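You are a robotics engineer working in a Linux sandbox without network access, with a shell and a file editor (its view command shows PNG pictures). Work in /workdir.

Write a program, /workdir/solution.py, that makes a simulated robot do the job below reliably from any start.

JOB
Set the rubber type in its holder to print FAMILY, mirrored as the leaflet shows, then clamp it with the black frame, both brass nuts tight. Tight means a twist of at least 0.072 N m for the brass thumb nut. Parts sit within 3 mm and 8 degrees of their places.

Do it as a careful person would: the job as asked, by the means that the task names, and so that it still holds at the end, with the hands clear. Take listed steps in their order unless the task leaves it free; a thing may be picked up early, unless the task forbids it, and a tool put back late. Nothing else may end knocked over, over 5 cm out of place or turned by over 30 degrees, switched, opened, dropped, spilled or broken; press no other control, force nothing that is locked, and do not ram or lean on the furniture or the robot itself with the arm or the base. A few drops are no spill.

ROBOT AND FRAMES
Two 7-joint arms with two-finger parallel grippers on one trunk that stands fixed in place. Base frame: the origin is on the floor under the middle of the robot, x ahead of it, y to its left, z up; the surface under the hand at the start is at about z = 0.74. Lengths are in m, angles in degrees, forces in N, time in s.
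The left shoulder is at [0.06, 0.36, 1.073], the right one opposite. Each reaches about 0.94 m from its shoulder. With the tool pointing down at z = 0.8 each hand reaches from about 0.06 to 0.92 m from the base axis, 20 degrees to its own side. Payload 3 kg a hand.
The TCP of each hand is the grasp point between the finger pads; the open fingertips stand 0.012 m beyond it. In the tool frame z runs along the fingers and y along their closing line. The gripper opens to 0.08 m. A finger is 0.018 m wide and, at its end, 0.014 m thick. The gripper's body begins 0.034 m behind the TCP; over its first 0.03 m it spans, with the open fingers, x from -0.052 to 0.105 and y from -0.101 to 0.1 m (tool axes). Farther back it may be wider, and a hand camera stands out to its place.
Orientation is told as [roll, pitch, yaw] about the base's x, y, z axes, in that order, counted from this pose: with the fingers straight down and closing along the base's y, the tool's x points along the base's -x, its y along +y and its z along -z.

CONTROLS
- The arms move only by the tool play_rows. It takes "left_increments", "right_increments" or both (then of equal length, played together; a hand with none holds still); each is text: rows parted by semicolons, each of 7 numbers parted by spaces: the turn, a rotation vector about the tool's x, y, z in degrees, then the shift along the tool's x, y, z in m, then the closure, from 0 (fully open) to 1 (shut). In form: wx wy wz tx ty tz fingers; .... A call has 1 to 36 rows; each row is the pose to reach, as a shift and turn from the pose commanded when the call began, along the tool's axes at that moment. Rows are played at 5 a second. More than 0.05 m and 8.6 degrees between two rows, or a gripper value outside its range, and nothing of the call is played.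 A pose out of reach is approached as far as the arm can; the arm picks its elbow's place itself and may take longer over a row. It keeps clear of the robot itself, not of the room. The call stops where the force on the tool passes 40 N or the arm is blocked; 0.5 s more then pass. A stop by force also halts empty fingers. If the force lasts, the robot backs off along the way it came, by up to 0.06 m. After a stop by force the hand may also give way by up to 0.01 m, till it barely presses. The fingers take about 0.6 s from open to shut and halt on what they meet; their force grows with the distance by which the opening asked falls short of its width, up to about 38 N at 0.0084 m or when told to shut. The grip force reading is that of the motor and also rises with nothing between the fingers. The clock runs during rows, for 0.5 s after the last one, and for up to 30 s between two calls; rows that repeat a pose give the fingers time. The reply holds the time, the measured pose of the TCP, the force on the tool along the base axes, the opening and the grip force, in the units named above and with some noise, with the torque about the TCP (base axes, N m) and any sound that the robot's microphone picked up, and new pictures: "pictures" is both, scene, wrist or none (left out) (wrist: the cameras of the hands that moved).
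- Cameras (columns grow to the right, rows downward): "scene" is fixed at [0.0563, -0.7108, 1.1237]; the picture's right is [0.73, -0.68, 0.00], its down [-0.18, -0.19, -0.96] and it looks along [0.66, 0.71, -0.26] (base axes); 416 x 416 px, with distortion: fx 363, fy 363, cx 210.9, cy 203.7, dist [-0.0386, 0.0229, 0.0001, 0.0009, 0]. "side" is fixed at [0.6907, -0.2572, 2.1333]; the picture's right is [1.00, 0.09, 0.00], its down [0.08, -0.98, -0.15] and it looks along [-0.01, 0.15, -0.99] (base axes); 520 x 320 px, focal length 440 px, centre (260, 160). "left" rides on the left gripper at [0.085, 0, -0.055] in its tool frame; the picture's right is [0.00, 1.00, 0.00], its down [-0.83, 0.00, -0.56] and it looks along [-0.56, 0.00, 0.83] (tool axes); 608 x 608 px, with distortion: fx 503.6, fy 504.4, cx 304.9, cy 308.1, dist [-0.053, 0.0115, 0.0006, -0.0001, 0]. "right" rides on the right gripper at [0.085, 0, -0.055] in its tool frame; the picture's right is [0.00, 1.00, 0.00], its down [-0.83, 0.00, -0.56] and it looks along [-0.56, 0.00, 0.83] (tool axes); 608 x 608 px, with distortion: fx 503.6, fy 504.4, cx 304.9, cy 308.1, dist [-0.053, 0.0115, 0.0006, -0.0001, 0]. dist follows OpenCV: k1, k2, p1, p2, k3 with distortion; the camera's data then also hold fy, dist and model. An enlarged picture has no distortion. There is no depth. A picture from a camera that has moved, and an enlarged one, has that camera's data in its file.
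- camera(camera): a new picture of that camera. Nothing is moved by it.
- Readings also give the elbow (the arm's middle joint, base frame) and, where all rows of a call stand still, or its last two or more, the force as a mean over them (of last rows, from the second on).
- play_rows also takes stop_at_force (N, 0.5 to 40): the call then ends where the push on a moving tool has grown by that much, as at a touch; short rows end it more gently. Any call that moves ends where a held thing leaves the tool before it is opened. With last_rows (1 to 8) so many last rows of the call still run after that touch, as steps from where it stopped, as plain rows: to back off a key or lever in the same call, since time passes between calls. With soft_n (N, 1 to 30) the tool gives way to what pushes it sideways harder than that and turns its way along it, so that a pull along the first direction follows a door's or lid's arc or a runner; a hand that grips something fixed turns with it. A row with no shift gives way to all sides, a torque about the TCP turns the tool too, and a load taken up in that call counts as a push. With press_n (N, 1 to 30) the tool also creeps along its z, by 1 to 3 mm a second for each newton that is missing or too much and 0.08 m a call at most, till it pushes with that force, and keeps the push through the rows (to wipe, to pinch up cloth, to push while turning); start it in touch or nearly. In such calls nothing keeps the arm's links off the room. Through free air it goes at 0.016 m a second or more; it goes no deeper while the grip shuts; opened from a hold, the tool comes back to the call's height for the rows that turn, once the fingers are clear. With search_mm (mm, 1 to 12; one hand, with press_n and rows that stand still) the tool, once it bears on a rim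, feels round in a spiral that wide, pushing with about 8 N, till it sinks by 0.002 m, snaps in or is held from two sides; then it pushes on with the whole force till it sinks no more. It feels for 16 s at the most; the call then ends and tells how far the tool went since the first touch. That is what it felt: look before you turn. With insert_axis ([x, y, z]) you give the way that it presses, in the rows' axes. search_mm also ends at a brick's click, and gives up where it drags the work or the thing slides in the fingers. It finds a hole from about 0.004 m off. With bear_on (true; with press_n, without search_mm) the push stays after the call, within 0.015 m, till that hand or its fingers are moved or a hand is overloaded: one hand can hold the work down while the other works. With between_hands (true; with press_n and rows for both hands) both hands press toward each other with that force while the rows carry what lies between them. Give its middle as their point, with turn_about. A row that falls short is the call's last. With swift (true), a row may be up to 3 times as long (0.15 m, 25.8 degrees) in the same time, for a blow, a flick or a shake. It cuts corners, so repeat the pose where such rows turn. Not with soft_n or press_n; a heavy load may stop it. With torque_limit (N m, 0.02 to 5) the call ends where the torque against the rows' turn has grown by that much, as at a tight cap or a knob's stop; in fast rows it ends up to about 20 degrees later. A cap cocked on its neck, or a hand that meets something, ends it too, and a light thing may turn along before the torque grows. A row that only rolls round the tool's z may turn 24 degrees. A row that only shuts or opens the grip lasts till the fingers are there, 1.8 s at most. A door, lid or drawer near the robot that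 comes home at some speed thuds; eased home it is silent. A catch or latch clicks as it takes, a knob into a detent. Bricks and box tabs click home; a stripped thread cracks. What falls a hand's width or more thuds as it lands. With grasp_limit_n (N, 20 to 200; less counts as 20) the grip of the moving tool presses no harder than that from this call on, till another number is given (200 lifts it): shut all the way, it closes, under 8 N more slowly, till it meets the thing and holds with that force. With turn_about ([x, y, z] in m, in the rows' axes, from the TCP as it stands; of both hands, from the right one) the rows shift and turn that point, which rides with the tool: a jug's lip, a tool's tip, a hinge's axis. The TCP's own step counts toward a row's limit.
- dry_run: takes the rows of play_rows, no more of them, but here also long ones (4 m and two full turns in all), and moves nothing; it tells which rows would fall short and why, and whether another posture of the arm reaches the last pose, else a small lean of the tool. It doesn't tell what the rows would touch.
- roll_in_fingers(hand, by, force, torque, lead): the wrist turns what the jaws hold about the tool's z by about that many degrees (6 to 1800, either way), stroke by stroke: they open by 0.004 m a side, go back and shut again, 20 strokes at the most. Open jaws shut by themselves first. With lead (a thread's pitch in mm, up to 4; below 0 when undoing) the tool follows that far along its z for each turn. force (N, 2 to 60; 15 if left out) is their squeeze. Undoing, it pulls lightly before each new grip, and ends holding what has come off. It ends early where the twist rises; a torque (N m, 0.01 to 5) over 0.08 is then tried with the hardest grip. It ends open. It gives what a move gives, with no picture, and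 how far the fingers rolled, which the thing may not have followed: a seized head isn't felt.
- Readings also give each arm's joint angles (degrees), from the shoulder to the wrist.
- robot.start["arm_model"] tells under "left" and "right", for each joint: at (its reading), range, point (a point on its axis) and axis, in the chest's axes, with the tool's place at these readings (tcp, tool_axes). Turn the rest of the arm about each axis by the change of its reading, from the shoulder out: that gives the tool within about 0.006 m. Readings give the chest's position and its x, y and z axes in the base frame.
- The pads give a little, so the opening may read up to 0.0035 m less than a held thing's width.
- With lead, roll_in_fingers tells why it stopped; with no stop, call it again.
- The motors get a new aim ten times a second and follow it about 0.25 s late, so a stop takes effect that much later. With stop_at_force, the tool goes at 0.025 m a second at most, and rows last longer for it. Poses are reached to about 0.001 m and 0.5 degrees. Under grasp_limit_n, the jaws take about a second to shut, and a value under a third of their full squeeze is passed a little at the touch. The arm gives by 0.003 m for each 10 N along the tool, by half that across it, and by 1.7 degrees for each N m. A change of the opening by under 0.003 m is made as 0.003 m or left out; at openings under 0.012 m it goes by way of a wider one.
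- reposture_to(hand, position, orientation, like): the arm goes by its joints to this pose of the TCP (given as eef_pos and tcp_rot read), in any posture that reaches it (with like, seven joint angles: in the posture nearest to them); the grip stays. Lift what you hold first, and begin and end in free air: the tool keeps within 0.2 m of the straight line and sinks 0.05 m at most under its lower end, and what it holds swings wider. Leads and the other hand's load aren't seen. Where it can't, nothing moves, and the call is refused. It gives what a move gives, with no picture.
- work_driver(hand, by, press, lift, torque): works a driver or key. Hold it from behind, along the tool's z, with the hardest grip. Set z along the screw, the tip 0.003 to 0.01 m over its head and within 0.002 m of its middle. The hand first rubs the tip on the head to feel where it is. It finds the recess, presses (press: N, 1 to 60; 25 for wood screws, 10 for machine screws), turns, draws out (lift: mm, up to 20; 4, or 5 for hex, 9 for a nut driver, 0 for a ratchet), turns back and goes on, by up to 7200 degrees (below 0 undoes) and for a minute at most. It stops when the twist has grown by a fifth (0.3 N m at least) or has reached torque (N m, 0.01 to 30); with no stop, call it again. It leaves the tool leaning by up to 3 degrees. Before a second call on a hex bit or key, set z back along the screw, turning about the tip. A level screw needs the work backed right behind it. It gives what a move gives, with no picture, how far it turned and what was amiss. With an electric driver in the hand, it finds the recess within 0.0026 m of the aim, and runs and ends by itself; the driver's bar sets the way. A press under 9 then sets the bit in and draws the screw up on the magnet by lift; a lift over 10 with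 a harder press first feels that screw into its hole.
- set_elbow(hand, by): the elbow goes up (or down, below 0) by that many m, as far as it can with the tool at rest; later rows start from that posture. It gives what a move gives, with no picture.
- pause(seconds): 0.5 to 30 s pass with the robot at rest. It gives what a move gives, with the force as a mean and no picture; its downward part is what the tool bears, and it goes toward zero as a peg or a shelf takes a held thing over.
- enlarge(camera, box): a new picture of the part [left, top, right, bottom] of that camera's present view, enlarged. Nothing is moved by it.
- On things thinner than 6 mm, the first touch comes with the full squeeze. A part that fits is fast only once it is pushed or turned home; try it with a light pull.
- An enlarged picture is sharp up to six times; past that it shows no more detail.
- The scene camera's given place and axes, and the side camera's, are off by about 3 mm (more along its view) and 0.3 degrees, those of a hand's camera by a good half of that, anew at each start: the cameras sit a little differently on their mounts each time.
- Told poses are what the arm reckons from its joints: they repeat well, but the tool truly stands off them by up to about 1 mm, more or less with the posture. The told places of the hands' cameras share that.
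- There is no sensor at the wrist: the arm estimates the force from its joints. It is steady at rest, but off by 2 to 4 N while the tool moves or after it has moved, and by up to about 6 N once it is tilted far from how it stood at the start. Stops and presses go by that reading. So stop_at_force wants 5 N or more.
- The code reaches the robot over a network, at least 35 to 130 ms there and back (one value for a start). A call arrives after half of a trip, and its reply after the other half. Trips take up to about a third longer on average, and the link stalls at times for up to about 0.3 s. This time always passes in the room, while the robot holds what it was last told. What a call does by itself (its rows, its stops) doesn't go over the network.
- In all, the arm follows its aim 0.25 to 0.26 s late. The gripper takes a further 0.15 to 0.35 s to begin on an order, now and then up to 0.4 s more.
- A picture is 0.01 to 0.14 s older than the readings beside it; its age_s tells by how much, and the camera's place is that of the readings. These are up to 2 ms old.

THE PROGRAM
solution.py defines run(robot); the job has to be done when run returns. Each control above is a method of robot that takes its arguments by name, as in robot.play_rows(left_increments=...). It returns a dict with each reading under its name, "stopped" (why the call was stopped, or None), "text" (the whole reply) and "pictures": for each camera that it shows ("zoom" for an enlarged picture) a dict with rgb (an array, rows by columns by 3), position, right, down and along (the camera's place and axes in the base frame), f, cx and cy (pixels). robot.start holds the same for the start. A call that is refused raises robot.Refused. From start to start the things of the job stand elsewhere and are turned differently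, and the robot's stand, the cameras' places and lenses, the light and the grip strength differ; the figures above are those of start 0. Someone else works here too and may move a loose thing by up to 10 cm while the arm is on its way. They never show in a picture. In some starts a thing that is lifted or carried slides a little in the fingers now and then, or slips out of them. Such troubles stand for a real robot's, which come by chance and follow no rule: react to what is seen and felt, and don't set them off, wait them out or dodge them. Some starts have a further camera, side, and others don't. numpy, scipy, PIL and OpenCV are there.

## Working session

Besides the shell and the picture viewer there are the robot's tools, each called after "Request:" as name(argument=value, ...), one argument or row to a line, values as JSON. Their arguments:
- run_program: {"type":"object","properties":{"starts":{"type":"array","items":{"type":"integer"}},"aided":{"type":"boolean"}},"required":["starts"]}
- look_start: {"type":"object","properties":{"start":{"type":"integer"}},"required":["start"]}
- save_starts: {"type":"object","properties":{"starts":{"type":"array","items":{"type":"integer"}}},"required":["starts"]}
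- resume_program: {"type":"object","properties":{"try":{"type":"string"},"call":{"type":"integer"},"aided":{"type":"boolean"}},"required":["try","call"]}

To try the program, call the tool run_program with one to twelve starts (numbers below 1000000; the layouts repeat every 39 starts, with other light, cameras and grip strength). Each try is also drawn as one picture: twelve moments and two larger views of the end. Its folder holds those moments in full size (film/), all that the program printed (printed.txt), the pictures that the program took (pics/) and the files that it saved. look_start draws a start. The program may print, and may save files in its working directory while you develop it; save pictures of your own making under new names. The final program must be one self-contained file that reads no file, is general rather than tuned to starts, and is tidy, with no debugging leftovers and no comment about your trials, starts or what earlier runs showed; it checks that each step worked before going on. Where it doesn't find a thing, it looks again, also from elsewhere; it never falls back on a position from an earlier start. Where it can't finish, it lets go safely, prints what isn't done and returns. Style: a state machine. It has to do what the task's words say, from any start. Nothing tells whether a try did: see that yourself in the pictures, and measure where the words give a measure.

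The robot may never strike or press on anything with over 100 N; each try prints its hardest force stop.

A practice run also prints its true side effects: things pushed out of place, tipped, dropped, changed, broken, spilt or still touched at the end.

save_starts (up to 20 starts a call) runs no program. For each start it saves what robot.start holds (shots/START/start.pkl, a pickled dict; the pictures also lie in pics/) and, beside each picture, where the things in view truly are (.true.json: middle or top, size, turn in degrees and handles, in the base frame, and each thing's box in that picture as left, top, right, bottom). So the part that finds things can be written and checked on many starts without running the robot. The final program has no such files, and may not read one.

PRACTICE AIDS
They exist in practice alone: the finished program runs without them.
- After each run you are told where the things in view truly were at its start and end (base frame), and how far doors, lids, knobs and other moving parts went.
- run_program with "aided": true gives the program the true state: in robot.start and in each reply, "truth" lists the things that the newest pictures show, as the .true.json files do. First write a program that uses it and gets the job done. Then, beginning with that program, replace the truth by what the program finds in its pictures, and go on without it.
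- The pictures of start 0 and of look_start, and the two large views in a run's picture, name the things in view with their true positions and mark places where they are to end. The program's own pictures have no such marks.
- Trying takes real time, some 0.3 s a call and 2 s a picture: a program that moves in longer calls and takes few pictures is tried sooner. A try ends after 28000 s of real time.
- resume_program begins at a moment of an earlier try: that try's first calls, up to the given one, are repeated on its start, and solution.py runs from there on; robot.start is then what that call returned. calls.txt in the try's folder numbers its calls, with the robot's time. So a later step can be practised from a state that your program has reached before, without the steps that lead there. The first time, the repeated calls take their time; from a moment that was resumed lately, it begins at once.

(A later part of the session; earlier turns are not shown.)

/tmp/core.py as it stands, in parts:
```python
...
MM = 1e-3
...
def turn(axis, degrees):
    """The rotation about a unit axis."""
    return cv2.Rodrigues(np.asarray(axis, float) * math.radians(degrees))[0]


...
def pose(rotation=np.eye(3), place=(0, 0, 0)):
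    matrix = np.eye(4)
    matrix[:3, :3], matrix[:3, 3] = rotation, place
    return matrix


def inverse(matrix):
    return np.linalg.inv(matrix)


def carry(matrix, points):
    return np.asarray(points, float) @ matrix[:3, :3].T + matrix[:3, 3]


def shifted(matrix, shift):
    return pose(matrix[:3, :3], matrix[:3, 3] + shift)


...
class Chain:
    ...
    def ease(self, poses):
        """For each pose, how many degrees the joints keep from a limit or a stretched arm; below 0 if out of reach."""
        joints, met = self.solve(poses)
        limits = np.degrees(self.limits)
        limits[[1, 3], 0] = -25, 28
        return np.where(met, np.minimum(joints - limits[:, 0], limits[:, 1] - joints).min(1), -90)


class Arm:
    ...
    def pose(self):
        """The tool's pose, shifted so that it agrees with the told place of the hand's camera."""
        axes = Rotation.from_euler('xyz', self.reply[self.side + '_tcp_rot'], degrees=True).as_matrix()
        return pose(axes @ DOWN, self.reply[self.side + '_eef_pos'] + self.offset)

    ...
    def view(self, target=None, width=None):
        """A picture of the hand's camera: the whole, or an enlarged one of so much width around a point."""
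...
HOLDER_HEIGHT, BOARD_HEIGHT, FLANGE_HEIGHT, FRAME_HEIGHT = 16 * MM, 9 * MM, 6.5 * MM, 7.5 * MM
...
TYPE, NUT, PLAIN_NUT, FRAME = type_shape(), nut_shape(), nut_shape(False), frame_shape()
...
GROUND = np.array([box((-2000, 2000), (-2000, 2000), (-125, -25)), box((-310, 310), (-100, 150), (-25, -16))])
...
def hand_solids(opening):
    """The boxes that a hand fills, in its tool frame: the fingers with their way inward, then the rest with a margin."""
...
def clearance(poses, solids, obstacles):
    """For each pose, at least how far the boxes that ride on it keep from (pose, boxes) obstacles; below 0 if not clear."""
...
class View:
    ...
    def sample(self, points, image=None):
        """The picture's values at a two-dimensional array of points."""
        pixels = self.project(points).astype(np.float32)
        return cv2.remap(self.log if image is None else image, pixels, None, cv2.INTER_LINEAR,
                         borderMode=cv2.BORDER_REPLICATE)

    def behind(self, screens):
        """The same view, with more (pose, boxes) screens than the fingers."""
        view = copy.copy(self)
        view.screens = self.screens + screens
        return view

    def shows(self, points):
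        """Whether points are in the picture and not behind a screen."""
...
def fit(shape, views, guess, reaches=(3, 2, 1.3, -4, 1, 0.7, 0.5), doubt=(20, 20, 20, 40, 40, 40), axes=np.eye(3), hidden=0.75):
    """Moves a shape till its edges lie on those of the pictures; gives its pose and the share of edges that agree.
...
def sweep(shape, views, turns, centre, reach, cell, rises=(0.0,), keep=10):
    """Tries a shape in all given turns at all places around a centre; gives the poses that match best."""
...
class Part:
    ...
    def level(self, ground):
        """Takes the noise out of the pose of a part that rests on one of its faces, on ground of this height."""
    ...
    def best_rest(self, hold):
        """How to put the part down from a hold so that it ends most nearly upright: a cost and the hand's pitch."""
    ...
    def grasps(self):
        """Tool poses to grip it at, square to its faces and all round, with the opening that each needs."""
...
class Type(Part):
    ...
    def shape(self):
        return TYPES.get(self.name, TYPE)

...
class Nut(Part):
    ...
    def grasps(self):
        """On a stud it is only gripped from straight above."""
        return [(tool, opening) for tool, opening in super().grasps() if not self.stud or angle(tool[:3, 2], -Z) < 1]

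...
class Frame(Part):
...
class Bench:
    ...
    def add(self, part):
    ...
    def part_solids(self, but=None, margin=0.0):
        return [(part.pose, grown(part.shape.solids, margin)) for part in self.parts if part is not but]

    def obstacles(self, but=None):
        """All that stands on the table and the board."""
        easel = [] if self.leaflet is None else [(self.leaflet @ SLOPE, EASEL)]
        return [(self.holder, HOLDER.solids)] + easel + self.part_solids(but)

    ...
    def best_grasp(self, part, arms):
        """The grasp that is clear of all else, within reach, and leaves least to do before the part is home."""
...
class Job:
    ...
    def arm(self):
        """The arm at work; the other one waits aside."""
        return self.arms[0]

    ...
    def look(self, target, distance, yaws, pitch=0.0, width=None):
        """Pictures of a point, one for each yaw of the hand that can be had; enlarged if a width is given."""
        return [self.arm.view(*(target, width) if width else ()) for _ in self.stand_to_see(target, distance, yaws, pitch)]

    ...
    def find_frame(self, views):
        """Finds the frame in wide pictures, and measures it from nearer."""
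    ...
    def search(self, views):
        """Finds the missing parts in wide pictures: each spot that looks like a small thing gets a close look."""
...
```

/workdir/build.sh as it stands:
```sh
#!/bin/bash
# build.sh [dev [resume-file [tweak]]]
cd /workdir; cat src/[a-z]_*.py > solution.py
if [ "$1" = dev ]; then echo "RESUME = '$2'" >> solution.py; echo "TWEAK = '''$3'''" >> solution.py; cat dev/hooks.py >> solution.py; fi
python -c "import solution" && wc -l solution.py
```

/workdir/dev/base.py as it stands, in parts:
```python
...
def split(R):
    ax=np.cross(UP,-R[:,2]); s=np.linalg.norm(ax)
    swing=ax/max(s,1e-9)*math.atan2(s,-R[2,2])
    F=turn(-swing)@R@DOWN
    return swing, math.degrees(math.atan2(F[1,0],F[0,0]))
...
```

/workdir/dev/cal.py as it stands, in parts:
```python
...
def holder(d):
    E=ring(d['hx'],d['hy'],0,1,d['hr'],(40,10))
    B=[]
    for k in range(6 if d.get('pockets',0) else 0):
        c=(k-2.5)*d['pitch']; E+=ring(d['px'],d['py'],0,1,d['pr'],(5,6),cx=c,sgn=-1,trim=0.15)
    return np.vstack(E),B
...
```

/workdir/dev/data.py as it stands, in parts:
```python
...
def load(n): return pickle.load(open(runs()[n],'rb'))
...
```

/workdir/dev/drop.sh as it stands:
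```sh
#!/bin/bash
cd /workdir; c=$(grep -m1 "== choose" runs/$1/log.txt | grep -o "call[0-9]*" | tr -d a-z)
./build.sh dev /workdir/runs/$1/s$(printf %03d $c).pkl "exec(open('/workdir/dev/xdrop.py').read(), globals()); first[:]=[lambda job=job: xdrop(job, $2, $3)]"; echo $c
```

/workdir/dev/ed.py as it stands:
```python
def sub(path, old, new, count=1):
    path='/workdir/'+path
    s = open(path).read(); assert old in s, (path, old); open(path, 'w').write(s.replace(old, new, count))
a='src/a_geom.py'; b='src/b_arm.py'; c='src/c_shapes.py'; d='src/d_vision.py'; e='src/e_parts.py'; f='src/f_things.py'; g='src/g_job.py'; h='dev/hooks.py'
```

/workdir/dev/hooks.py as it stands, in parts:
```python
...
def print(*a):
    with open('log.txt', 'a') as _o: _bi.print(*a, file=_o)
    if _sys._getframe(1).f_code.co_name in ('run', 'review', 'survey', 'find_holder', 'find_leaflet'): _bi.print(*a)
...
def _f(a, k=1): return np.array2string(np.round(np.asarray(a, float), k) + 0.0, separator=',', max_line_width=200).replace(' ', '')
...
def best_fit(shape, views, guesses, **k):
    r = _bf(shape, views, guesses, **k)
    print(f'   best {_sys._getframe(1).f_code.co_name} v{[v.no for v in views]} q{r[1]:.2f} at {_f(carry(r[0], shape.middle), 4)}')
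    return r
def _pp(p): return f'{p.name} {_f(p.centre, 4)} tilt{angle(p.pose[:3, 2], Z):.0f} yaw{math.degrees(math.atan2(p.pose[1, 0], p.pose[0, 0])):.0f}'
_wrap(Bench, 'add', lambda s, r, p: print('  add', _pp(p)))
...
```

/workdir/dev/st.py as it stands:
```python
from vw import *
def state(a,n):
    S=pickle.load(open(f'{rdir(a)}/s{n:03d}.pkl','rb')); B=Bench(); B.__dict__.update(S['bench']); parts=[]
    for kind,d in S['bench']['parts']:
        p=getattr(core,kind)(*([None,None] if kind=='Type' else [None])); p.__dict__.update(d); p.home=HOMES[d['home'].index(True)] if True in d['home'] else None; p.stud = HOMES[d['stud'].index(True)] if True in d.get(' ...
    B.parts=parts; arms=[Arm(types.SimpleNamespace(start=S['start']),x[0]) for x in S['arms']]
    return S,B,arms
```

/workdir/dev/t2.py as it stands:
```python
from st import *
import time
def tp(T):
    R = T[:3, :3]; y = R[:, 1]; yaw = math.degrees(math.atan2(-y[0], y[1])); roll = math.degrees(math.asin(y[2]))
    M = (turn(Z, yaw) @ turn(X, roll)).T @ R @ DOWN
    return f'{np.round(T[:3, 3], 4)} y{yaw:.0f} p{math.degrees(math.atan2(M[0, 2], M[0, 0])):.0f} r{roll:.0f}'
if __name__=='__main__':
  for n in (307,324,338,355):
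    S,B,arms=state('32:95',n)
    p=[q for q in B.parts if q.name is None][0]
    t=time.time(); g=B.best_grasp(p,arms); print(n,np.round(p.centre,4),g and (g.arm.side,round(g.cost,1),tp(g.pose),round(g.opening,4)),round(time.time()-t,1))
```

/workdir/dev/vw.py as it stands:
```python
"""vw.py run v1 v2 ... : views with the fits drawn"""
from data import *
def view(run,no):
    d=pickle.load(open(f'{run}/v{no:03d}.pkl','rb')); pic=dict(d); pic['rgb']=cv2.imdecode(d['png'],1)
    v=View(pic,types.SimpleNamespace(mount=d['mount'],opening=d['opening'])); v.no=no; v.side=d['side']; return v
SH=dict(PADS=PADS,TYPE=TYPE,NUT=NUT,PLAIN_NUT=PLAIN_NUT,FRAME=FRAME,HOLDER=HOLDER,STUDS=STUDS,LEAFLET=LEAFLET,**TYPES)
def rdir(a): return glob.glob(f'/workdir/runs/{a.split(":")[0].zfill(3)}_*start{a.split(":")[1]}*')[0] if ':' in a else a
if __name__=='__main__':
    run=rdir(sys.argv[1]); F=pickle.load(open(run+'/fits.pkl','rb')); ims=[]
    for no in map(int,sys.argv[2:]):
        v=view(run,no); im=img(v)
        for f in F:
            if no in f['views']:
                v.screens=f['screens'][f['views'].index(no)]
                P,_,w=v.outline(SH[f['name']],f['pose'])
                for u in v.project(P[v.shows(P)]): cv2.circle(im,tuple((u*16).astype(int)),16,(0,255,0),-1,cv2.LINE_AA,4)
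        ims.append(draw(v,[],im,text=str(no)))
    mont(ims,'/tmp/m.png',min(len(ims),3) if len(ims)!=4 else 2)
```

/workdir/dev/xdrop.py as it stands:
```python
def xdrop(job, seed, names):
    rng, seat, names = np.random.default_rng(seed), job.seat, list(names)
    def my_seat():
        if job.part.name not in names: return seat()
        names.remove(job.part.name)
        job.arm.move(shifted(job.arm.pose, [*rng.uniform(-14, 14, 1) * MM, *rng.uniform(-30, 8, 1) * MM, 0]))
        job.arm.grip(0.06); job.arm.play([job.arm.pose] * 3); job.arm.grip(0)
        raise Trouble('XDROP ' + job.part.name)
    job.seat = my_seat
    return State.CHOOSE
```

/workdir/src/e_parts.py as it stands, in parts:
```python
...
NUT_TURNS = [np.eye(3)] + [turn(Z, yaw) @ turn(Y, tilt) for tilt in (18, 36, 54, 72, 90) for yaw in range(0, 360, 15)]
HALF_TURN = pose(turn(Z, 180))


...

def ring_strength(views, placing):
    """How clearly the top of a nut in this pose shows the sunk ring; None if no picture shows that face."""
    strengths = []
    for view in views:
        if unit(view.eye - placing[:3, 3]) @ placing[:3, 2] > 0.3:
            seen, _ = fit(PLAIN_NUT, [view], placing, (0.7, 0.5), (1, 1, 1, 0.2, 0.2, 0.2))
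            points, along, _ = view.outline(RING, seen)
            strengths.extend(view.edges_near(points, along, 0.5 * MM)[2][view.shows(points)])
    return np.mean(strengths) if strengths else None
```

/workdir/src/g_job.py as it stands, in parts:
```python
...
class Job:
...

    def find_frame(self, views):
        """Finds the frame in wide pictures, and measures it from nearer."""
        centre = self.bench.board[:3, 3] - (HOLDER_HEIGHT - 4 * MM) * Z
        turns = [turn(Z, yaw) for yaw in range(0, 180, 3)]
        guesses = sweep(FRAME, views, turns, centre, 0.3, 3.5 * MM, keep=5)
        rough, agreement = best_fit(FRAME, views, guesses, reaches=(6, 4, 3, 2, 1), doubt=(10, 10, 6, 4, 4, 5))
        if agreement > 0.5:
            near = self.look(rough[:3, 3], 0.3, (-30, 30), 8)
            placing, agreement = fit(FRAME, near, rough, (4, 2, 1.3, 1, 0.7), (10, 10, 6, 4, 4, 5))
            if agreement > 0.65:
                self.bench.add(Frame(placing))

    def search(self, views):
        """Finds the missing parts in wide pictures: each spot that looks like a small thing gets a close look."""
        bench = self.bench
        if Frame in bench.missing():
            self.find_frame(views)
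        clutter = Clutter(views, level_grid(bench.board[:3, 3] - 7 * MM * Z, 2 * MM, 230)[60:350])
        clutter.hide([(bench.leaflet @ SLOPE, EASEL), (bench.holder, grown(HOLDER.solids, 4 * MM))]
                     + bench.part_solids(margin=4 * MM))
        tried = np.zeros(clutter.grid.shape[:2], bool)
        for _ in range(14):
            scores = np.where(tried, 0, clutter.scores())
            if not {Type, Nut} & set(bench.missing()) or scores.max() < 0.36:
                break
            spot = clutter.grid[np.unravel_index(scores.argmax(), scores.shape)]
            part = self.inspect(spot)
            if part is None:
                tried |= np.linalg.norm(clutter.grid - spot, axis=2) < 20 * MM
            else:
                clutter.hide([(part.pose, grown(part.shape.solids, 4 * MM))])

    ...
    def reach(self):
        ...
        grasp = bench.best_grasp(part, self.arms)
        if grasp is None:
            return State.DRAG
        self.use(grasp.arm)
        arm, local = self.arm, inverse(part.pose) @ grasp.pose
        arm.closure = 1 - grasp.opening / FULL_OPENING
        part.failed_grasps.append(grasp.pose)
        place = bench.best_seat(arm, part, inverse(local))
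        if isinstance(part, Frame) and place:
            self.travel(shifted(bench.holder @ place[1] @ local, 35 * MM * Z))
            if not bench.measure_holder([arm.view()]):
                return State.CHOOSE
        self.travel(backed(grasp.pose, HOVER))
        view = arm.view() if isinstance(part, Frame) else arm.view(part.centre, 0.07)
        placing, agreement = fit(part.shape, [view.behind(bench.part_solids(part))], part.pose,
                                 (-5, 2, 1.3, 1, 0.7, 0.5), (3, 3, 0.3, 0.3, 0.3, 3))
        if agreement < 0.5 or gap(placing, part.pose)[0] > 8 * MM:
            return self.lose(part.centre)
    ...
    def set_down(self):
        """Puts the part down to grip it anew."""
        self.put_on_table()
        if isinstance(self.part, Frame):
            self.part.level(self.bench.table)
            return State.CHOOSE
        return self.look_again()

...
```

View /tmp/m.png

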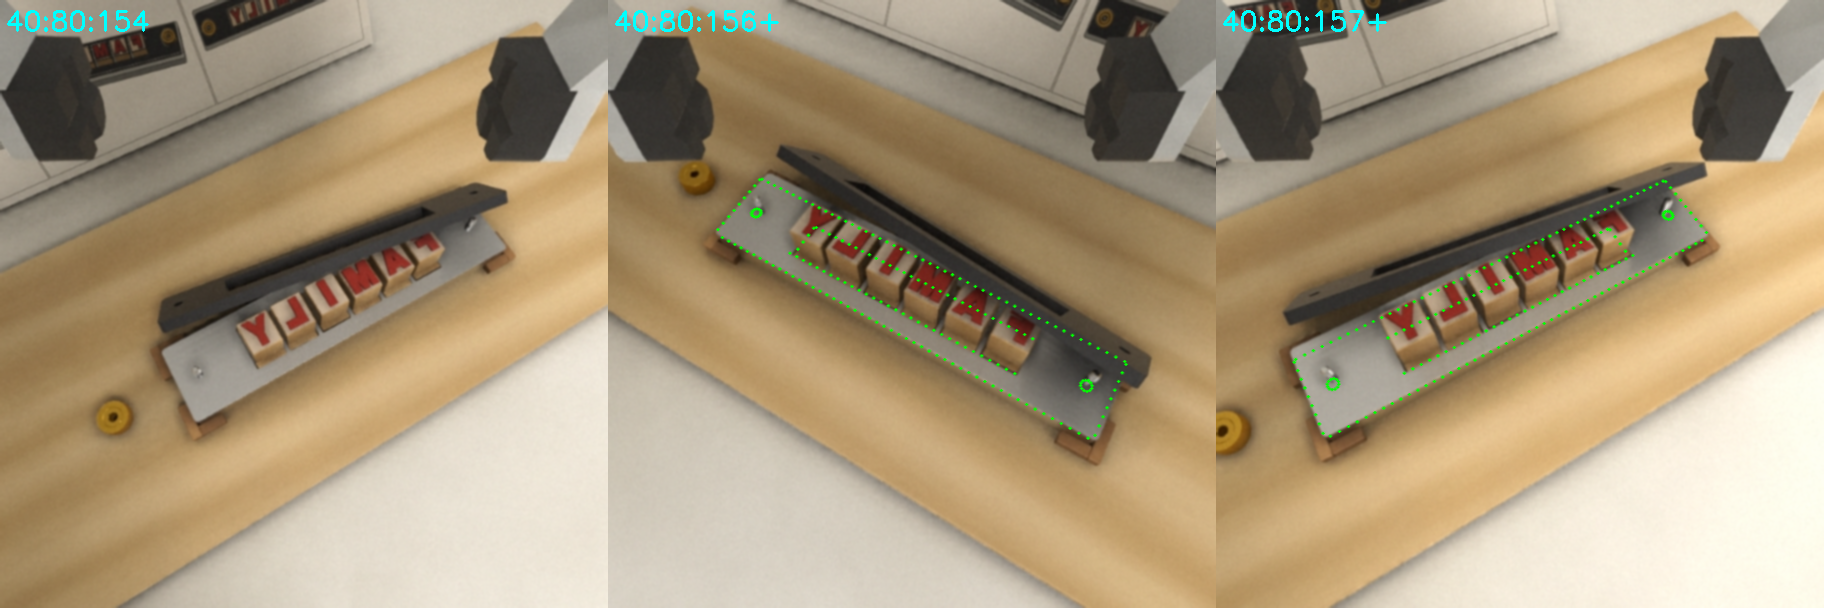

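```bash
cd /workdir/dev; cat > fr1.py <<'E'
from st import *
import re
BARS = np.array([[(x, y, 3.75) for x in range(-120, 121, 8)] for y in (-18, 18)]) * MM
def blackness(views, placing):
    bars = carry(placing, BARS)
    darker = [(np.median(view.log[::8, ::8, 1]) - view.sample(bars)[..., 1])[view.shows(bars)] for view in views]
    return np.concatenate(darker).clip(0, 1).mean()
if __name__=='__main__':
    for run in sorted(glob.glob('/workdir/runs/0[23][294]_*'))+glob.glob('/workdir/runs/040_*'):
        try: F=pickle.load(open(run+'/fits.pkl','rb'))
        except Exception: continue
        for f in F:
            if f['who']=='find_frame':
                V=[view(run,n) for n in f['views']]
                H=pickle.load(open(sorted(glob.glob(run+'/s*.pkl'))[-1],'rb'))['bench']['holder']
                print(run[-12:], f'q{f["q"]:.2f} b{blackness(V,f["pose"]):.2f} holder b{blackness(V,shifted(H,-0.004*Z)):.2f}', end=' | ')
E
python3 fr1.py
cat > fr2.py <<'E'
from fr1 import *
run=rdir('40:80'); S,B,arms=state('40:80',491)
def d(T): return f'{np.round(carry(T,FRAME.middle),4)} {np.round(Rotation.from_matrix(T[:3,:3]).as_euler("ZYX",True),1)}'
turns=[B.holder[:3,:3]@turn(Z,yaw)@turn(Y,p)@turn(X,r) for yaw in range(-40,41,4) for p in (-10,-5,0,5,10) for r in range(-75,76,15)]
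for nos in ((154,155),(160,161,162,163,164)):
    V=[view(run,n) for n in nos]; t=time.time()
    G=sweep(FRAME,V,turns,B.holder[:3,3]+15*MM*Z,0.06,3.5*MM,np.arange(-15,20,5)*MM,keep=200)
    print(time.time()-t)
    G=[g for g in G if blackness(V,g)>0.5][:8]
    for g in G:
        p,q=fit(FRAME,V,g,(6,4,3,2,1),(10,10,10,6,10,6))
        p2,q2=fit(FRAME,[view(run,n).behind(B.part_solids()) for n in (156,157)],p,(4,2,1.3,1,0.7),(10,10,10,6,10,6))
        print(d(g),round(blackness(V,g),2),'->',d(p),round(q,2),round(blackness(V,p),2),'->',d(p2),round(q2,2))
E
echo; python3 fr2.py
```

```text
/022_start39 q0.94 b1.00 holder b0.16 | /022_start43 q0.90 b0.87 holder b0.00 | /022_start44 q0.96 b0.93 holder b0.00 | /022_start58 q0.91 b0.96 holder b0.17 | /022_start60 q0.96 b0.85 holder b0.07 | /022_start77 q0.90 b0.85 holder b0.00 | /024_start43 q0.91 b0.87 holder b0.00 | /024_start45 q0.94 b0.89 holder b0.13 | /024_start45 q0.94 b0.88 holder b0.09 | /024_start51 q0.94 b0.90 holder b0.08 | /024_start53 q0.92 b0.87 holder b0.00 | /024_start58 q0.91 b0.96 holder b0.15 | /024_start60 q0.96 b0.85 holder b0.04 | /024_start62 q0.94 b0.94 holder b0.01 | /024_start77 q0.89 b0.85 holder b0.00 | 029_start102 q0.95 b0.87 holder b0.04 | 029_start104 q0.88 b0.92 holder b0.00 | 029_start107 q0.92 b0.84 holder b0.00 | 029_start109 q0.96 b0.93 holder b0.01 | 029_start111 q0.95 b0.90 holder b0.00 | 029_start114 q0.94 b0.85 holder b0.00 | /029_start86 q0.95 b0.85 holder b0.04 | /029_start87 q0.94 b0.93 holder b0.00 | /029_start88 q0.94 b0.90 holder b0.03 | /029_start91 q0.95 b0.90 holder b0.14 | /029_start93 q0.96 b0.88 holder b0.02 | /029_start94 q0.91 b0.92 holder b0.02 | /029_start94 q0.93 b0.93 holder b0.14 | 032_start105 q0.87 b0.85 holder b0.00 | 032_start106 q0.95 b0.88 holder b0.00 | 032_start108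 q0.94 b0.90 holder b0.06 | 032_start110 q0.95 b0.91 holder b0.01 | 032_start112 q0.96 b0.93 holder b0.01 | 032_start113 q0.93 b0.88 holder b0.01 | 032_start113 q0.93 b0.89 holder b0.16 | /032_start80 q0.93 b0.86 holder b0.02 | /032_start85 q0.94 b0.91 holder b0.00 | /032_start89 q0.95 b0.93 holder b0.01 | /032_start95 q0.93 b0.90 holder b0.00 | /032_start96 q0.90 b0.88 holder b0.01 | /032_start98 q0.87 b0.85 holder b0.00 | /040_start80 q0.57 b0.35 holder b0.38 | /040_start80 q0.47 b0.47 holder b0.35 | /040_start80 q0.46 b0.46 holder b0.35 | /040_start80 q0.49 b0.45 holder b0.35 | 
3.58018159866333
[0.6463 0.0243 0.7745] [-97.9  -4.9 -44.9] 0.87 -> [0.6445 0.0245 0.7775] [-99.1  -4.3 -47.7] 0.77 0.89 -> [0.6441 0.0246 0.7778] [-99.2  -4.4 -47.4] 0.69
[0.6463 0.0208 0.7745] [-97.9   0.1 -44.9] 0.87 -> [0.6445 0.0245 0.7775] [-99.   -4.2 -47.7] 0.78 0.89 -> [0.6441 0.0246 0.7778] [-99.2  -4.4 -47.4] 0.69
[0.6498 0.0208 0.7645] [-93.9   5.1 -44.9] 0.88 -> [0.6448 0.0242 0.7767] [-98.8  -3.7 -47.6] 0.75 0.89 -> [0.6441 0.0246 0.7778] [-99.2  -4.4 -47.4] 0.69
[0.6463 0.0278 0.7745] [-101.9   -9.9  -44.9] 0.89 -> [0.6445 0.0246 0.7775] [-99.1  -4.4 -47.7] 0.78 0.89 -> [0.6441 0.0246 0.7778] [-99.2  -4.4 -47.4] 0.69
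[0.6463 0.0278 0.7745] [-97.9  -9.9 -44.9] 0.82 -> [0.6451 0.025  0.776 ] [-97.5  -3.5 -42.9] 0.53 0.86 -> [0.6462 0.0247 0.7763] [-99.   -4.4 -43.9] 0.61
[0.6498 0.0208 0.7645] [-93.9   0.1 -44.9] 0.83 -> [0.6456 0.0241 0.7758] [-96.6  -1.6 -44.6] 0.48 0.86 -> [0.6441 0.0246 0.7778] [-99.1  -4.4 -47.4] 0.69
[0.6428 0.0138 0.7895] [-93.9  10.1 -44.9] 0.73 -> [0.6405 0.0151 0.7882] [-94.4   8.  -43.6] 0.54 0.82 -> [0.64   0.0151 0.7868] [-94.8   6.7 -44. ] 0.35
[0.6463 0.0243 0.7745] [-97.9  -4.9 -29.9] 0.71 -> [0.6446 0.0254 0.7777] [-97.6  -3.7 -43.2] 0.52 0.86 -> [0.6449 0.0257 0.779 ] [-100.2   -6.3  -43.9] 0.64
10.421730995178223
[0.6463 0.0243 0.7745] [-97.9  -4.9 -44.9] 0.94 -> [0.6451 0.0233 0.7746] [-98.9  -4.2 -41.4] 0.64 0.94 -> [0.6441 0.0246 0.7778] [-99.2  -4.4 -47.4] 0.69
[0.6463 0.0243 0.7745] [-97.9   0.1 -44.9] 0.94 -> [0.6445 0.0239 0.7766] [-99.   -4.  -47.1] 0.81 0.94 -> [0.6399 0.0258 0.7833] [-99.3  -4.8 -50.4] 0.65
[0.6463 0.0243 0.7745] [-97.9  -4.9 -29.9] 0.83 -> [0.6456 0.0236 0.7743] [-97.6  -3.9 -38.1] 0.57 0.92 -> [0.6447 0.0246 0.7777] [-97.9  -4.4 -41.5] 0.48
[0.6498 0.0243 0.7645] [-101.9   -9.9  -44.9] 0.94 -> [0.6445 0.0239 0.7765] [-99.   -4.1 -47.1] 0.81 0.94 -> [0.6395 0.0258 0.7838] [-99.4  -4.9 -50.5] 0.67
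[0.6498 0.0243 0.7645] [-97.9  -9.9 -44.9] 0.92 -> [0.65   0.023  0.7666] [-98.3  -6.5 -43.9] 0.54 0.92 -> [0.6514 0.023  0.7648] [-96.4  -4.1 -45.6] 0.41
[0.6498 0.0208 0.7645] [-93.9   5.1 -44.9] 0.91 -> [0.6507 0.0223 0.7642] [-94.9   4.1 -45.8] 0.56 0.91 -> [0.6526 0.0232 0.7626] [-94.7   3.4 -47.7] 0.56
[0.6498 0.0243 0.7645] [-97.9  -9.9 -29.9] 0.82 -> [0.6477 0.0227 0.7672] [-99.1  -8.4 -36.7] 0.55 0.92 -> [0.649  0.0225 0.7666] [-99.6  -9.2 -39.4] 0.37
[0.6498 0.0208 0.7645] [-93.9   0.1 -44.9] 0.89 -> [0.6498 0.0217 0.7672] [-96.1   0.  -45.4] 0.55 0.91 -> [0.6447 0.0242 0.7767] [-98.8  -3.8 -47.3] 0.63
```

```bash
cd /workdir/dev; grep -h "best find_frame" ../runs/0[23][294]_*/log.txt | grep -o " q[0-9.]*" | sort | uniq -c | tr '\n' ' '; cat > efr.py <<'E'
from ed import *
sub(e, '''HALF_TURN = pose(turn(Z, 180))
''', '''LEVEL_FRAME_TURNS = [turn(Z, yaw) for yaw in range(0, 180, 3)]
LEANING_FRAME_TURNS = [turn(Z, yaw) @ turn(Y, pitch) @ turn(X, roll)
                       for yaw in range(0, 180, 4) for pitch in range(-10, 11, 5) for roll in range(-75, 76, 15)]
FRAME_BARS = np.array([[(x, y, 3.75) for x in range(-120, 121, 8)] for y in (-18, 18)]) * MM
HALF_TURN = pose(turn(Z, 180))
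''')
sub(e, '''def ring_strength(views, placing):
''', '''def looks_black(views, placing):
    """Whether pictures are dark where the frame's bars would be in this pose; by its edges alone the holder is much like it."""
    bars = carry(placing, FRAME_BARS)
    darker = np.concatenate([(np.median(view.log[::8, ::8, 1]) - view.sample(bars)[..., 1])[view.shows(bars)] for view in views])
    return darker.clip(0, 1).sum() > 0.6 * len(darker)


def ring_strength(views, placing):
''')
old=open(g).read(); i=old.index('    def find_frame'); j=old.index('    def search(')
sub(g, old[i:j], '''    def find_frame(self, views):
        """Finds the frame in wide pictures, lying level or else leaning on the stamp, and measures it from nearer."""
        bench, guesses, doubt = self.bench, [], (10, 10, 8, 5, 6, 5)
        for turns, centre, reach, rises in (
                (LEVEL_FRAME_TURNS, bench.board[:3, 3] - (HOLDER_HEIGHT - 4 * MM) * Z, 0.3, (0.0,)),
                (LEANING_FRAME_TURNS, bench.holder[:3, 3] + 15 * MM * Z, 0.08, np.arange(-15, 20, 5) * MM)):
            found = sweep(FRAME, views, turns, centre, reach, 3.5 * MM, rises, keep=60)
            guesses += [guess for guess in found if looks_black(views, guess)][:6]
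            rough, agreement = best_fit(FRAME, views, guesses, reaches=(6, 4, 3, 2, 1), doubt=doubt)
            if agreement > 0.8:
                break
        if agreement > 0.5:
            near = [view.behind(bench.part_solids()) for view in self.look(rough[:3, 3], 0.3, (-30, 30), 8)]
            placing, agreement = fit(FRAME, near, rough, (4, 2, 1.3, 1, 0.7), doubt)
            if agreement > 0.55 and looks_black(near, placing):
                bench.add(Frame(placing))

''')
sub(g, '''        if isinstance(part, Frame) and place:
''', '''        if isinstance(part, Frame) and place and part.centre[2] < bench.holder[2, 3]:
''')
sub(g, '''            self.part.level(self.bench.table)
''', '''            self.part.level(self.bench.table)
            self.reviewed = False
''')
E
python3 efr.py; cd ..; sed -i 's/^def _pp(p)/def _unused(): pass\ndef _pp(p)/; s/^def _unused(): pass\n//' dev/hooks.py; sed -i '/^def _unused/d' dev/hooks.py
python3 - <<'E'
import re
s=open('/workdir/dev/hooks.py').read()
s=s.replace("at {_f(carry(r[0], shape.middle), 4)}')","at {r[0] is not None and _f(carry(r[0], shape.middle), 4)}')")
open('/workdir/dev/hooks.py','w').write(s)
E
./build.sh dev; cd dev; cat > fr3.py <<'E'
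from t2 import *
S,B,arms=state('40:80',491)
R=Rotation.from_euler('ZYX',[-99.2,-4.4,-47.4],True).as_matrix()
p=Frame(pose(R,np.array([0.6441,0.0246,0.7778])-R@FRAME.middle)); B.add(p)
g=B.best_grasp(p,arms); print(g and (g.arm.side,round(g.cost,1),tp(g.pose)))
for tool,op in p.grasps():
    s=hand_solids(op); hold=inverse(tool)@p.pose
    print(tp(tool),np.round(hold[:3,3]*1000),'ground',np.round(1000*clearance(tool[None],s,[(B.board,GROUND)]),1),'obst',np.round(1000*clearance(tool[None],s,B.obstacles(p)),1),[round(a.chain.ease(tool[None])[0]) for a in arms],np.round(p.best_rest(hold),1))
E
python3 fr3.py
```

```text
      1  q0.84       1  q0.85       2  q0.90       1  q0.92       6  q0.93      18  q0.94      10  q0.95       2  q0.96 1869 solution.py
('left', np.float64(5.4), '[0.666  0.1246 0.7814] y-9 p27 r-4')
[0.66   0.0677 0.7824] y-104 p-26 r-47 [-37.   0.  30.] ground [-29.8] obst [4.8] [-90, -90] [  0. -20.]
[0.6536 0.0283 0.7855] y-104 p-26 r-47 [ 1. -0. 16.] ground [-26.7] obst [5.] [-90, -90] [  0. -20.]
[0.6588 0.0653 0.782 ] y-104 p-16 r-47 [-39.  -0.  22.] ground [-26.3] obst [5.6] [-90, -90] [  0. -10.]
[0.6525 0.0259 0.785 ] y-104 p-16 r-47 [ 1. -0. 15.] ground [-23.2] obst [5.1] [-90, -90] [  0. -10.]
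[0.6575 0.0633 0.7812] y-104 p-6 r-47 [-40.  -0.  13.] ground [-23.7] obst [4.1] [-90, -90] [ 0. -0.]
[0.6511 0.024  0.7842] y-104 p-6 r-47 [-0. -0. 13.] ground [-20.6] obst [5.] [-90, -90] [ 0. -0.]
[0.6582 0.0612 0.7823] y-104 p4 r-47 [-40.  -0.   8.] ground [-21.7] obst [4.6] [-90, -90] [ 0. 10.]
[0.6518 0.0218 0.7853] y-104 p4 r-47 [-1.  0. 15.] ground [-18.6] obst [6.4] [-90, -90] [ 0. 10.]
[0.6585 0.0586 0.7831] y-104 p14 r-47 [-39.   0.   3.] ground [-24.1] obst [-9.3] [-90, -90] [ 0. 20.]
[0.6521 0.0193 0.7862] y-104 p14 r-47 [-1. -0. 16.] ground [-21.] obst [4.4] [-90, -6] [ 0. 20.]
[0.666  0.1246 0.7814] y-9 p27 r-4 [   1. -102.   16.] ground [14.2] obst [12.4] [42, -90] [  0. -20.]
[ 0.6336 -0.0754  0.797 ] y-9 p27 r-4 [  1. 102.  16.] ground [29.8] obst [-1.9] [-90, 47] [  0. -20.]
[0.667  0.1242 0.7789] y-9 p37 r-4 [   1. -102.   15.] ground [11.5] obst [6.] [21, -90] [  0. -10.]
[ 0.6346 -0.0758  0.7945] y-9 p37 r-4 [  1. 102.  15.] ground [27.] obst [-2.1] [-90, 35] [  0. -10.]
[0.6673 0.124  0.7765] y-9 p47 r-4 [   0. -102.   13.] ground [9.3] obst [2.8] [-90, -90] [ 0. -0.]
[ 0.6349 -0.076   0.792 ] y-9 p47 r-4 [ -0. 102.  13.] ground [24.9] obst [-2.2] [-90, 10] [ 0. -0.]
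[0.6697 0.1235 0.7759] y-9 p57 r-4 [  -1. -102.   15.] ground [2.] obst [-23.8] [-90, -90] [ 0. 10.]
[ 0.6373 -0.0765  0.7915] y-9 p57 r-4 [ -1. 102.  15.] ground [17.6] obst [0.9] [-90, -90] [ 0. 10.]
[0.6721 0.1231 0.7747] y-9 p67 r-4 [  -1. -102.   16.] ground [-9.9] obst [-59.7] [-90, -90] [ 0. 20.]
[ 0.6397 -0.0769  0.7902] y-9 p67 r-4 [ -1. 102.  16.] ground [5.7] obst [-23.6] [-90, -90] [ 0. 20.]
[ 0.6457 -0.0201  0.7893] y76 p-14 r47 [-37.   0.  30.] ground [-17.9] obst [1.7] [-90, 28] [  0. -20.]
[0.6521 0.0193 0.7862] y76 p-14 r47 [ 1.  0. 16.] ground [-21.] obst [4.4] [-90, 12] [  0. -20.]
[ 0.6454 -0.0175  0.7884] y76 p-4 r47 [-39.   0.  22.] ground [-15.5] obst [1.8] [-90, -90] [  0. -10.]
[0.6518 0.0218 0.7853] y76 p-4 r47 [ 1. -0. 15.] ground [-18.6] obst [6.4] [-90, -90] [  0. -10.]
[ 0.6447 -0.0154  0.7873] y76 p6 r47 [-40.   0.  13.] ground [-17.5] obst [1.7] [-90, -90] [0. 0.]
[0.6511 0.024  0.7842] y76 p6 r47 [ 0.  0. 13.] ground [-20.6] obst [5.] [-90, -90] [0. 0.]
[ 0.6461 -0.0135  0.7881] y76 p16 r47 [-40.   0.   8.] ground [-20.2] obst [4.1] [-90, -90] [ 0. 10.]
[0.6525 0.0259 0.785 ] y76 p16 r47 [-1.  0. 15.] ground [-23.2] obst [5.1] [-90, -90] [ 0. 10.]
[ 0.6472 -0.011   0.7885] y76 p26 r47 [-39.   0.   3.] ground [-23.6] obst [1.3] [-90, -90] [ 0. 20.]
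[0.6536 0.0283 0.7855] y76 p26 r47 [-1.  0. 16.] ground [-26.7] obst [5.] [-90, -90] [ 0. 20.]
[0.6721 0.1231 0.7747] y171 p-67 r4 [  1. 102.  16.] ground [-52.] obst [-59.7] [-90, -90] [  0. -20.]
[ 0.6397 -0.0769  0.7902] y171 p-67 r4 [   1. -102.   16.] ground [-36.4] obst [-23.6] [-90, -90] [  0. -20.]
[0.6697 0.1235 0.7759] y171 p-57 r4 [  1. 102.  15.] ground [-34.6] obst [-23.8] [-90, -90] [  0. -10.]
[ 0.6373 -0.0765  0.7915] y171 p-57 r4 [   1. -102.   15.] ground [-28.1] obst [0.9] [-90, -90] [  0. -10.]
[0.6673 0.124  0.7765] y171 p-47 r4 [ -0. 102.  13.] ground [-17.8] obst [2.8] [-90, -90] [0. 0.]
[ 0.6349 -0.076   0.792 ] y171 p-47 r4 [   0. -102.   13.] ground [-9.3] obst [-2.2] [-90, 10] [0. 0.]
[0.667  0.1242 0.7789] y171 p-37 r4 [ -1. 102.  15.] ground [-2.6] obst [6.] [21, -90] [ 0. 10.]
[ 0.6346 -0.0758  0.7945] y171 p-37 r4 [  -1. -102.   15.] ground [12.9] obst [-2.1] [-90, 35] [ 0. 10.]
[0.666  0.1246 0.7814] y171 p-27 r4 [ -1. 102.  16.] ground [14.2] obst [12.4] [34, -90] [ 0. 20.]
[ 0.6336 -0.0754  0.797 ] y171 p-27 r4 [  -1. -102.   16.] ground [29.8] obst [-1.9] [-90, 47] [ 0. 20.]Traceback (most recent call last):
  File "/workdir/dev/efr.py", line 19, in <module>
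    old=open(g).read(); i=old.index('    def find_frame'); j=old.index('    def search(')
        ~~~~^^^
FileNotFoundError: [Errno 2] No such file or directory: 'src/g_job.py'
```

```bash
cd /workdir/dev; cat ed.py; grep -c "def looks_black" ../src/e_parts.py; python3 - <<'E'
s=open('efr.py').read()
i=s.index("old=open(g).read()")
s="from ed import *\n"+s[i:].replace("open(g)","open('/workdir/src/g_job.py')")
open('efr2.py','w').write(s)
E
python3 efr2.py; cd ..; grep -n "looks_black" src/*.py | cut -c1-120; dev/drop.sh 040_start80 1 "['nut','nut']" >/dev/null; ./build.sh dev /workdir/runs/040_start80/s489.pkl "exec(open('/workdir/dev/xdrop.py').read(), globals()); xdrop(job, 5, ['nut', 'nut'])"
```

```text
def sub(path, old, new, count=1):
    path='/workdir/'+path
    s = open(path).read(); assert old in s, (path, old); open(path, 'w').write(s.replace(old, new, count))
a='src/a_geom.py'; b='src/b_arm.py'; c='src/c_shapes.py'; d='src/d_vision.py'; e='src/e_parts.py'; f='src/f_things.py'; g='src/g_job.py'; h='dev/hooks.py'
1
src/e_parts.py:59:def looks_black(views, placing):
src/g_job.py:178:            guesses += [guess for guess in found if looks_black(views, guess)][:6]
src/g_job.py:185:            if agreement > 0.55 and looks_black(near, placing):
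1875 solution.py
```

Request:
resume_program(
  try="040_start80",
  call=489,
)

```text
start 80: the program ran to its end; ended at 1668 s after 181 calls; force stops 0; side effects: none; picture: runs/041_start80/film.png
truly, at the start (base frame, m): rubber type f middle [0.784, 0.164, 0.756], turned -166.0 degrees; rubber type a middle [0.593, -0.236, 0.765], turned -171.0 degrees; rubber type m middle [0.62, 0.317, 0.765], turned -115.0 degrees; rubber type i middle [0.788, -0.135, 0.756], turned 133.0 degrees; rubber type l middle [0.752, 0.358, 0.756], turned 61.0 degrees; rubber type y middle [0.697, -0.143, 0.765], turned 41.0 degrees; black clamp frame middle [0.705, 0.146, 0.753], turned 98.0 degrees; brass thumb nut middle [0.619, 0.205, 0.754], turned 32.0 degrees; brass thumb nut middle [0.714, -0.227, 0.754], turned 24.0 degrees; metal type holder middle [0.615, 0.03, 0.764], turned -90.0 degrees; rubber type board middle [0.64, 0.03, 0.748], turned -90.0 degrees
truly, at the end (base frame, m): rubber type f middle [0.616, -0.035, 0.774], turned -90.0 degrees; rubber type a middle [0.615, -0.009, 0.774], turned -90.0 degrees; rubber type m middle [0.616, 0.017, 0.774], turned -88.0 degrees; rubber type i middle [0.616, 0.043, 0.774], turned 90.0 degrees; rubber type l middle [0.616, 0.069, 0.774], turned -90.0 degrees; rubber type y middle [0.616, 0.095, 0.774], turned -90.0 degrees; black clamp frame middle [0.616, 0.029, 0.769], turned 90.0 degrees; brass thumb nut middle [0.615, 0.141, 0.778], turned -155.0 degrees; brass thumb nut middle [0.616, -0.083, 0.778], turned -1.0 degrees; foam sticker o middle [0.59, -0.605, 0.754], turned -90.0 degrees; foam sticker n middle [0.668, -0.605, 0.754], turned -90.0 degrees; red foam heart middle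 [0.587, -0.539, 0.754], turned -90.0 degrees; foam sticker c middle [0.668, -0.539, 0.754], turned -90.0 degrees; foam sticker f middle [0.59, -0.473, 0.754], turned -90.0 degrees; blue foam flower middle [0.746, -0.605, 0.755], turned -90.0 degrees; foam sticker p middle [0.668, -0.473, 0.754], turned -90.0 degrees
SEAT: XDROP nut
SEAT: XDROP nut
The type is set and clamped.
end t 1667.7 views 197 troubles 2
```

```bash
cd /workdir; d=$(ls -d runs/041_*); grep -E "^  add|^  grasp|find_frame|in its place|^[A-Z_]+:|Trace|Error|feel True|^Not|^The" $d/log.txt | cut -c1-130 | head -60
```

```text
   best find_frame v[154, 155] q0.32 at [0.6414,0.0284,0.754]
   best find_frame v[154, 155] q0.78 at [0.6445,0.0244,0.7771]
   fit find_frame FRAME v[156, 157] q0.81 d[-0.4,0.3,0.7] r[-0.2,0.1,-0.1]
  add frame [0.6441,0.0247,0.7778] tilt48 yaw81
  grasp frame [0.6441,0.0247,0.7778] tilt48 yaw81 -> left c5.4 [0.666,0.1246,0.7812] y171 p-28 r5 w60
  grasp frame [0.4441,0.0141,0.7438] tilt0 yaw90 -> left c0.0 [0.4441,0.0541,0.7534] y-90 p-0 r0 w60
frame is in its place.
  grasp nut [0.6201,0.2066,0.7545] tilt0 yaw68 -> left c0.0 [0.6201,0.2066,0.7625] y-110 p0 r0 w31
SEAT: XDROP nut
  add nut [0.6616,0.1469,0.7545] tilt180 yaw11
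  grasp nut [0.6616,0.1469,0.7545] tilt180 yaw11 -> left c18.1 [0.6653,0.1469,0.7656] y180 p-27 r0 w31
  add nut [0.4416,0.0148,0.751] tilt90 yaw-131
  grasp nut [0.4416,0.0148,0.751] tilt90 yaw-131 -> left c6.0 [0.444,0.0147,0.7586] y178 p-18 r0 w31
  add nut [0.443,0.0154,0.7455] tilt0 yaw-37
  grasp nut [0.443,0.0154,0.7455] tilt0 yaw-37 -> left c0.0 [0.443,0.0154,0.7535] y143 p0 r0 w31
SEAT: XDROP nut
  add nut [0.6173,0.1241,0.778] tilt0 yaw-21
  grasp nut [0.6173,0.1241,0.778] tilt0 yaw-21 -> left c2.3 [0.6173,0.1241,0.787] y69 p0 r0 w31
nut is in its place.
  grasp nut [0.7132,-0.2277,0.7545] tilt0 yaw3 -> right c0.3 [0.7132,-0.2277,0.7625] y50 p0 r0 w31
   feel True err[0.6,0.4,4.9] rot[-0.18,0.11,-0.38] F[-1.5, -0.7, -1.0]
nut is in its place.
  grasp nut [0.6133,0.1406,0.7783] tilt0 yaw-90 -> right c7.5 [0.6133,0.1406,0.7863] y40 p0 r0 w31
nut is in its place.
The type is set and clamped.
```

```bash
cd /workdir; ./build.sh; cat src/a_geom.py; sed -n 1,84p src/b_arm.py; python3 - <<'E'
import ast,re,collections
s=open('/workdir/solution.py').read(); t=ast.parse(s)
words=collections.Counter(re.findall(r'[A-Za-z_]\w*',s))
names=set()
for n in ast.walk(t):
    if isinstance(n,(ast.FunctionDef,ast.ClassDef)): names.add(n.name)
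    if isinstance(n,ast.Name) and isinstance(n.ctx,ast.Store): names.add(n.id)
    if isinstance(n,ast.Attribute) and isinstance(n.ctx,ast.Store): names.add(n.attr)
    if isinstance(n,ast.alias): names.add((n.asname or n.name).split('.')[0])
print('used once:',sorted(n for n in names if words[n]<2))
print('long lines:',[(i+1,len(l)) for i,l in enumerate(s.splitlines()) if len(l)>130])
print('suspect:',[l.strip()[:90] for l in s.splitlines() if re.search(r'open\(|pickle|truth|trial|debug|TODO|start \d|earlier run',l)])
E
```

```text
1769 solution.py
import copy
import enum
import itertools
import math
from collections import namedtuple

import cv2
import numpy as np
from scipy.spatial.transform import Rotation

MM = 1e-3
X, Y, Z = np.eye(3)
DOWN = np.diag([-1.0, 1.0, -1.0])


# ---------------------------------------------------------------- geometry

def turn(axis, degrees):
    """The rotation about a unit axis."""
    return cv2.Rodrigues(np.asarray(axis, float) * math.radians(degrees))[0]


def turn_of(matrix):
    """The rotation vector of a rotation, in degrees."""
    return Rotation.from_matrix(matrix).as_rotvec(degrees=True)


def unit(vector):
    return vector / (np.linalg.norm(vector, axis=-1, keepdims=True) + 1e-12)


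def angle(a, b):
    return np.degrees(np.arccos(np.clip((unit(a) * unit(b)).sum(-1), -1, 1)))


def swing(a, b):
    """The shortest rotation that takes direction a to direction b."""
    axis = np.cross(a, b)
    if np.linalg.norm(axis) < 1e-9:
        axis = np.cross(a, Y if abs(unit(a)[1]) < 0.9 else X)
    return turn(unit(axis), angle(a, b))


def pose(rotation=np.eye(3), place=(0, 0, 0)):
    matrix = np.eye(4)
    matrix[:3, :3], matrix[:3, 3] = rotation, place
    return matrix


def inverse(matrix):
    return np.linalg.inv(matrix)


def carry(matrix, points):
    return np.asarray(points, float) @ matrix[:3, :3].T + matrix[:3, 3]


def shifted(matrix, shift):
    return pose(matrix[:3, :3], matrix[:3, 3] + shift)


def gap(a, b):
    """The distance and the angle between two poses."""
    return np.linalg.norm(a[:3, 3] - b[:3, 3]), np.linalg.norm(turn_of(a[:3, :3].T @ b[:3, :3]))


def turned_about(matrix, rotation, point):
    """A pose after a rotation about one of its own points."""
    axes = rotation @ matrix[:3, :3]
    return pose(axes, carry(matrix, point) - axes @ point)


def hand_turn(yaw, pitch=0.0, roll=0.0):
    """The tool's axes when it points down, is pitched about its closing line, rolled, and turned about the vertical."""
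    return turn(Z, yaw) @ turn(X, roll) @ turn(Y, pitch) @ DOWN


def lean_and_yaw(rotation):
    """Splits the tool's axes into a lean (a rotation vector) after a turn about the vertical."""
    lean = swing(-Z, rotation[:, 2])
    flat = lean.T @ rotation @ DOWN
    return turn_of(lean), math.degrees(math.atan2(flat[1, 0], flat[0, 0]))


# ---------------------------------------------------------------- arms

MOUNT = pose(turn(Y, -34.22) @ turn(Z, 90), np.array([85, 0, -55]) * MM)
FULL_OPENING = 80 * MM
EASY_POSTURE = np.array([5.0, 15.0, 0.0, 110.0, 0.0, 55.0, 5.0])


class Chain:
    """The kinematics of one arm, for many poses at once."""

    def __init__(self, start, side):
        model = start['arm_model'][side]
        chest = pose(np.array(start['chest axes']).T, start['chest position'])
        self.zero = np.radians(model['at'])
        self.limits = np.radians(model['range'])
        self.points = carry(chest, model['point'])
        self.axes = unit(np.array(model['axis']) @ chest[:3, :3].T)
        self.tool = chest @ pose(Rotation.from_matrix(np.array(model['tool_axes']).T).as_matrix(), model['tcp'])
        self.sense = np.sign(self.axes[6] @ self.tool[:3, 2])

    def forward(self, joints):
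        """The tool's axes, its place and the Jacobian for each row of joint angles."""
        rotation, shift = np.tile(np.eye(3), (len(joints), 1, 1)), np.zeros((len(joints), 3))
        axes, points = [], []
        for axis, point, change in zip(self.axes, self.points, (joints - self.zero).T):
            axes.append(rotation @ axis)
            points.append(rotation @ point + shift)
            rotation = rotation @ Rotation.from_rotvec(change[:, None] * axis).as_matrix()
            shift = points[-1] - rotation @ point
        place = rotation @ self.tool[:3, 3] + shift
        axes, points = np.stack(axes, 1), np.stack(points, 1)
        jacobian = np.concatenate([np.cross(axes, place[:, None] - points), 0.3 * axes], 2)
        return rotation @ self.tool[:3, :3], place, jacobian.transpose(0, 2, 1)

    def solve(self, poses):
        """Joint angles in degrees for tool poses, elbow up, and whether each pose was met."""
        poses = np.asarray(poses)
        joints = np.tile(np.radians(EASY_POSTURE), (len(poses), 1))
        freedom = np.array([1, 1, 0.15, 1, 1, 1, 1])
        rotation = self.forward(joints)[0]
        twist = rotation.transpose(0, 2, 1) @ poses[:, :3, :3]
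        joints[:, 6] += self.sense * np.arctan2(twist[:, 1, 0] - twist[:, 0, 1], twist[:, 0, 0] + twist[:, 1, 1])
        for _ in range(22):
            rotation, place, jacobian = self.forward(joints)
            spin = Rotation.from_matrix(poses[:, :3, :3] @ rotation.transpose(0, 2, 1)).as_rotvec()
            error = np.c_[poses[:, :3, 3] - place, 0.3 * spin]
            jacobian = jacobian * freedom
            gram = jacobian @ jacobian.transpose(0, 2, 1) + 1e-4 * np.eye(6)
            step = (jacobian.transpose(0, 2, 1) @ np.linalg.solve(gram, error[..., None]))[..., 0] * freedom
            joints += step / np.maximum(1, abs(step).max(1, keepdims=True) / 0.4)
            joints[:, 3] = joints[:, 3].clip(math.radians(28), None)
        middle = self.limits[6].mean()
        joints[:, 6] = (joints[:, 6] - middle + math.pi) % math.tau - math.pi + middle
        return np.degrees(joints), np.linalg.norm(error, axis=1) < 1 * MM

    def ease(self, poses):
        """For each pose, how many degrees the joints keep from a limit or a stretched arm; below 0 if out of reach."""
        joints, met = self.solve(poses)
        limits = np.degrees(self.limits)
        limits[[1, 3], 0] = -25, 28
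        return np.where(met, np.minimum(joints - limits[:, 0], limits[:, 1] - joints).min(1), -90)


class Arm:
    """One arm with its gripper and camera."""

    def __init__(self, robot, side):
        self.robot, self.side = robot, side
        self.sign = 1 if side == 'left' else -1
        self.rest = pose(DOWN, [0.58, 0.64 * self.sign, 0.93])
        self.reply = robot.start
        self.chain = Chain(robot.start, side)
        self.closure = 1 - min(self.opening / FULL_OPENING, 1)
        self.offset = carry(camera_pose(robot.start['pictures'][side]), inverse(MOUNT)[:3, 3]) - self.reply[side + '_eef_pos']
        self.mount = MOUNT
        self.aim = self.pose

    @property
    def pose(self):
        """The tool's pose, shifted so that it agrees with the told place of the hand's camera."""
        axes = Rotation.from_euler('xyz', self.reply[self.side + '_tcp_rot'], degrees=True).as_matrix()
        return pose(axes @ DOWN, self.reply[self.side + '_eef_pos'] + self.offset)

used once: ['STUD_HEIGHT', 'choose', 'confirm', 'drag', 'find_holder', 'find_leaflet', 'finish', 'recheck', 'recover', 'review', 'screw', 'set_down', 'survey', 'unscrew']
long lines: [(726, 146), (967, 131), (1217, 132)]
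suspect: []
```

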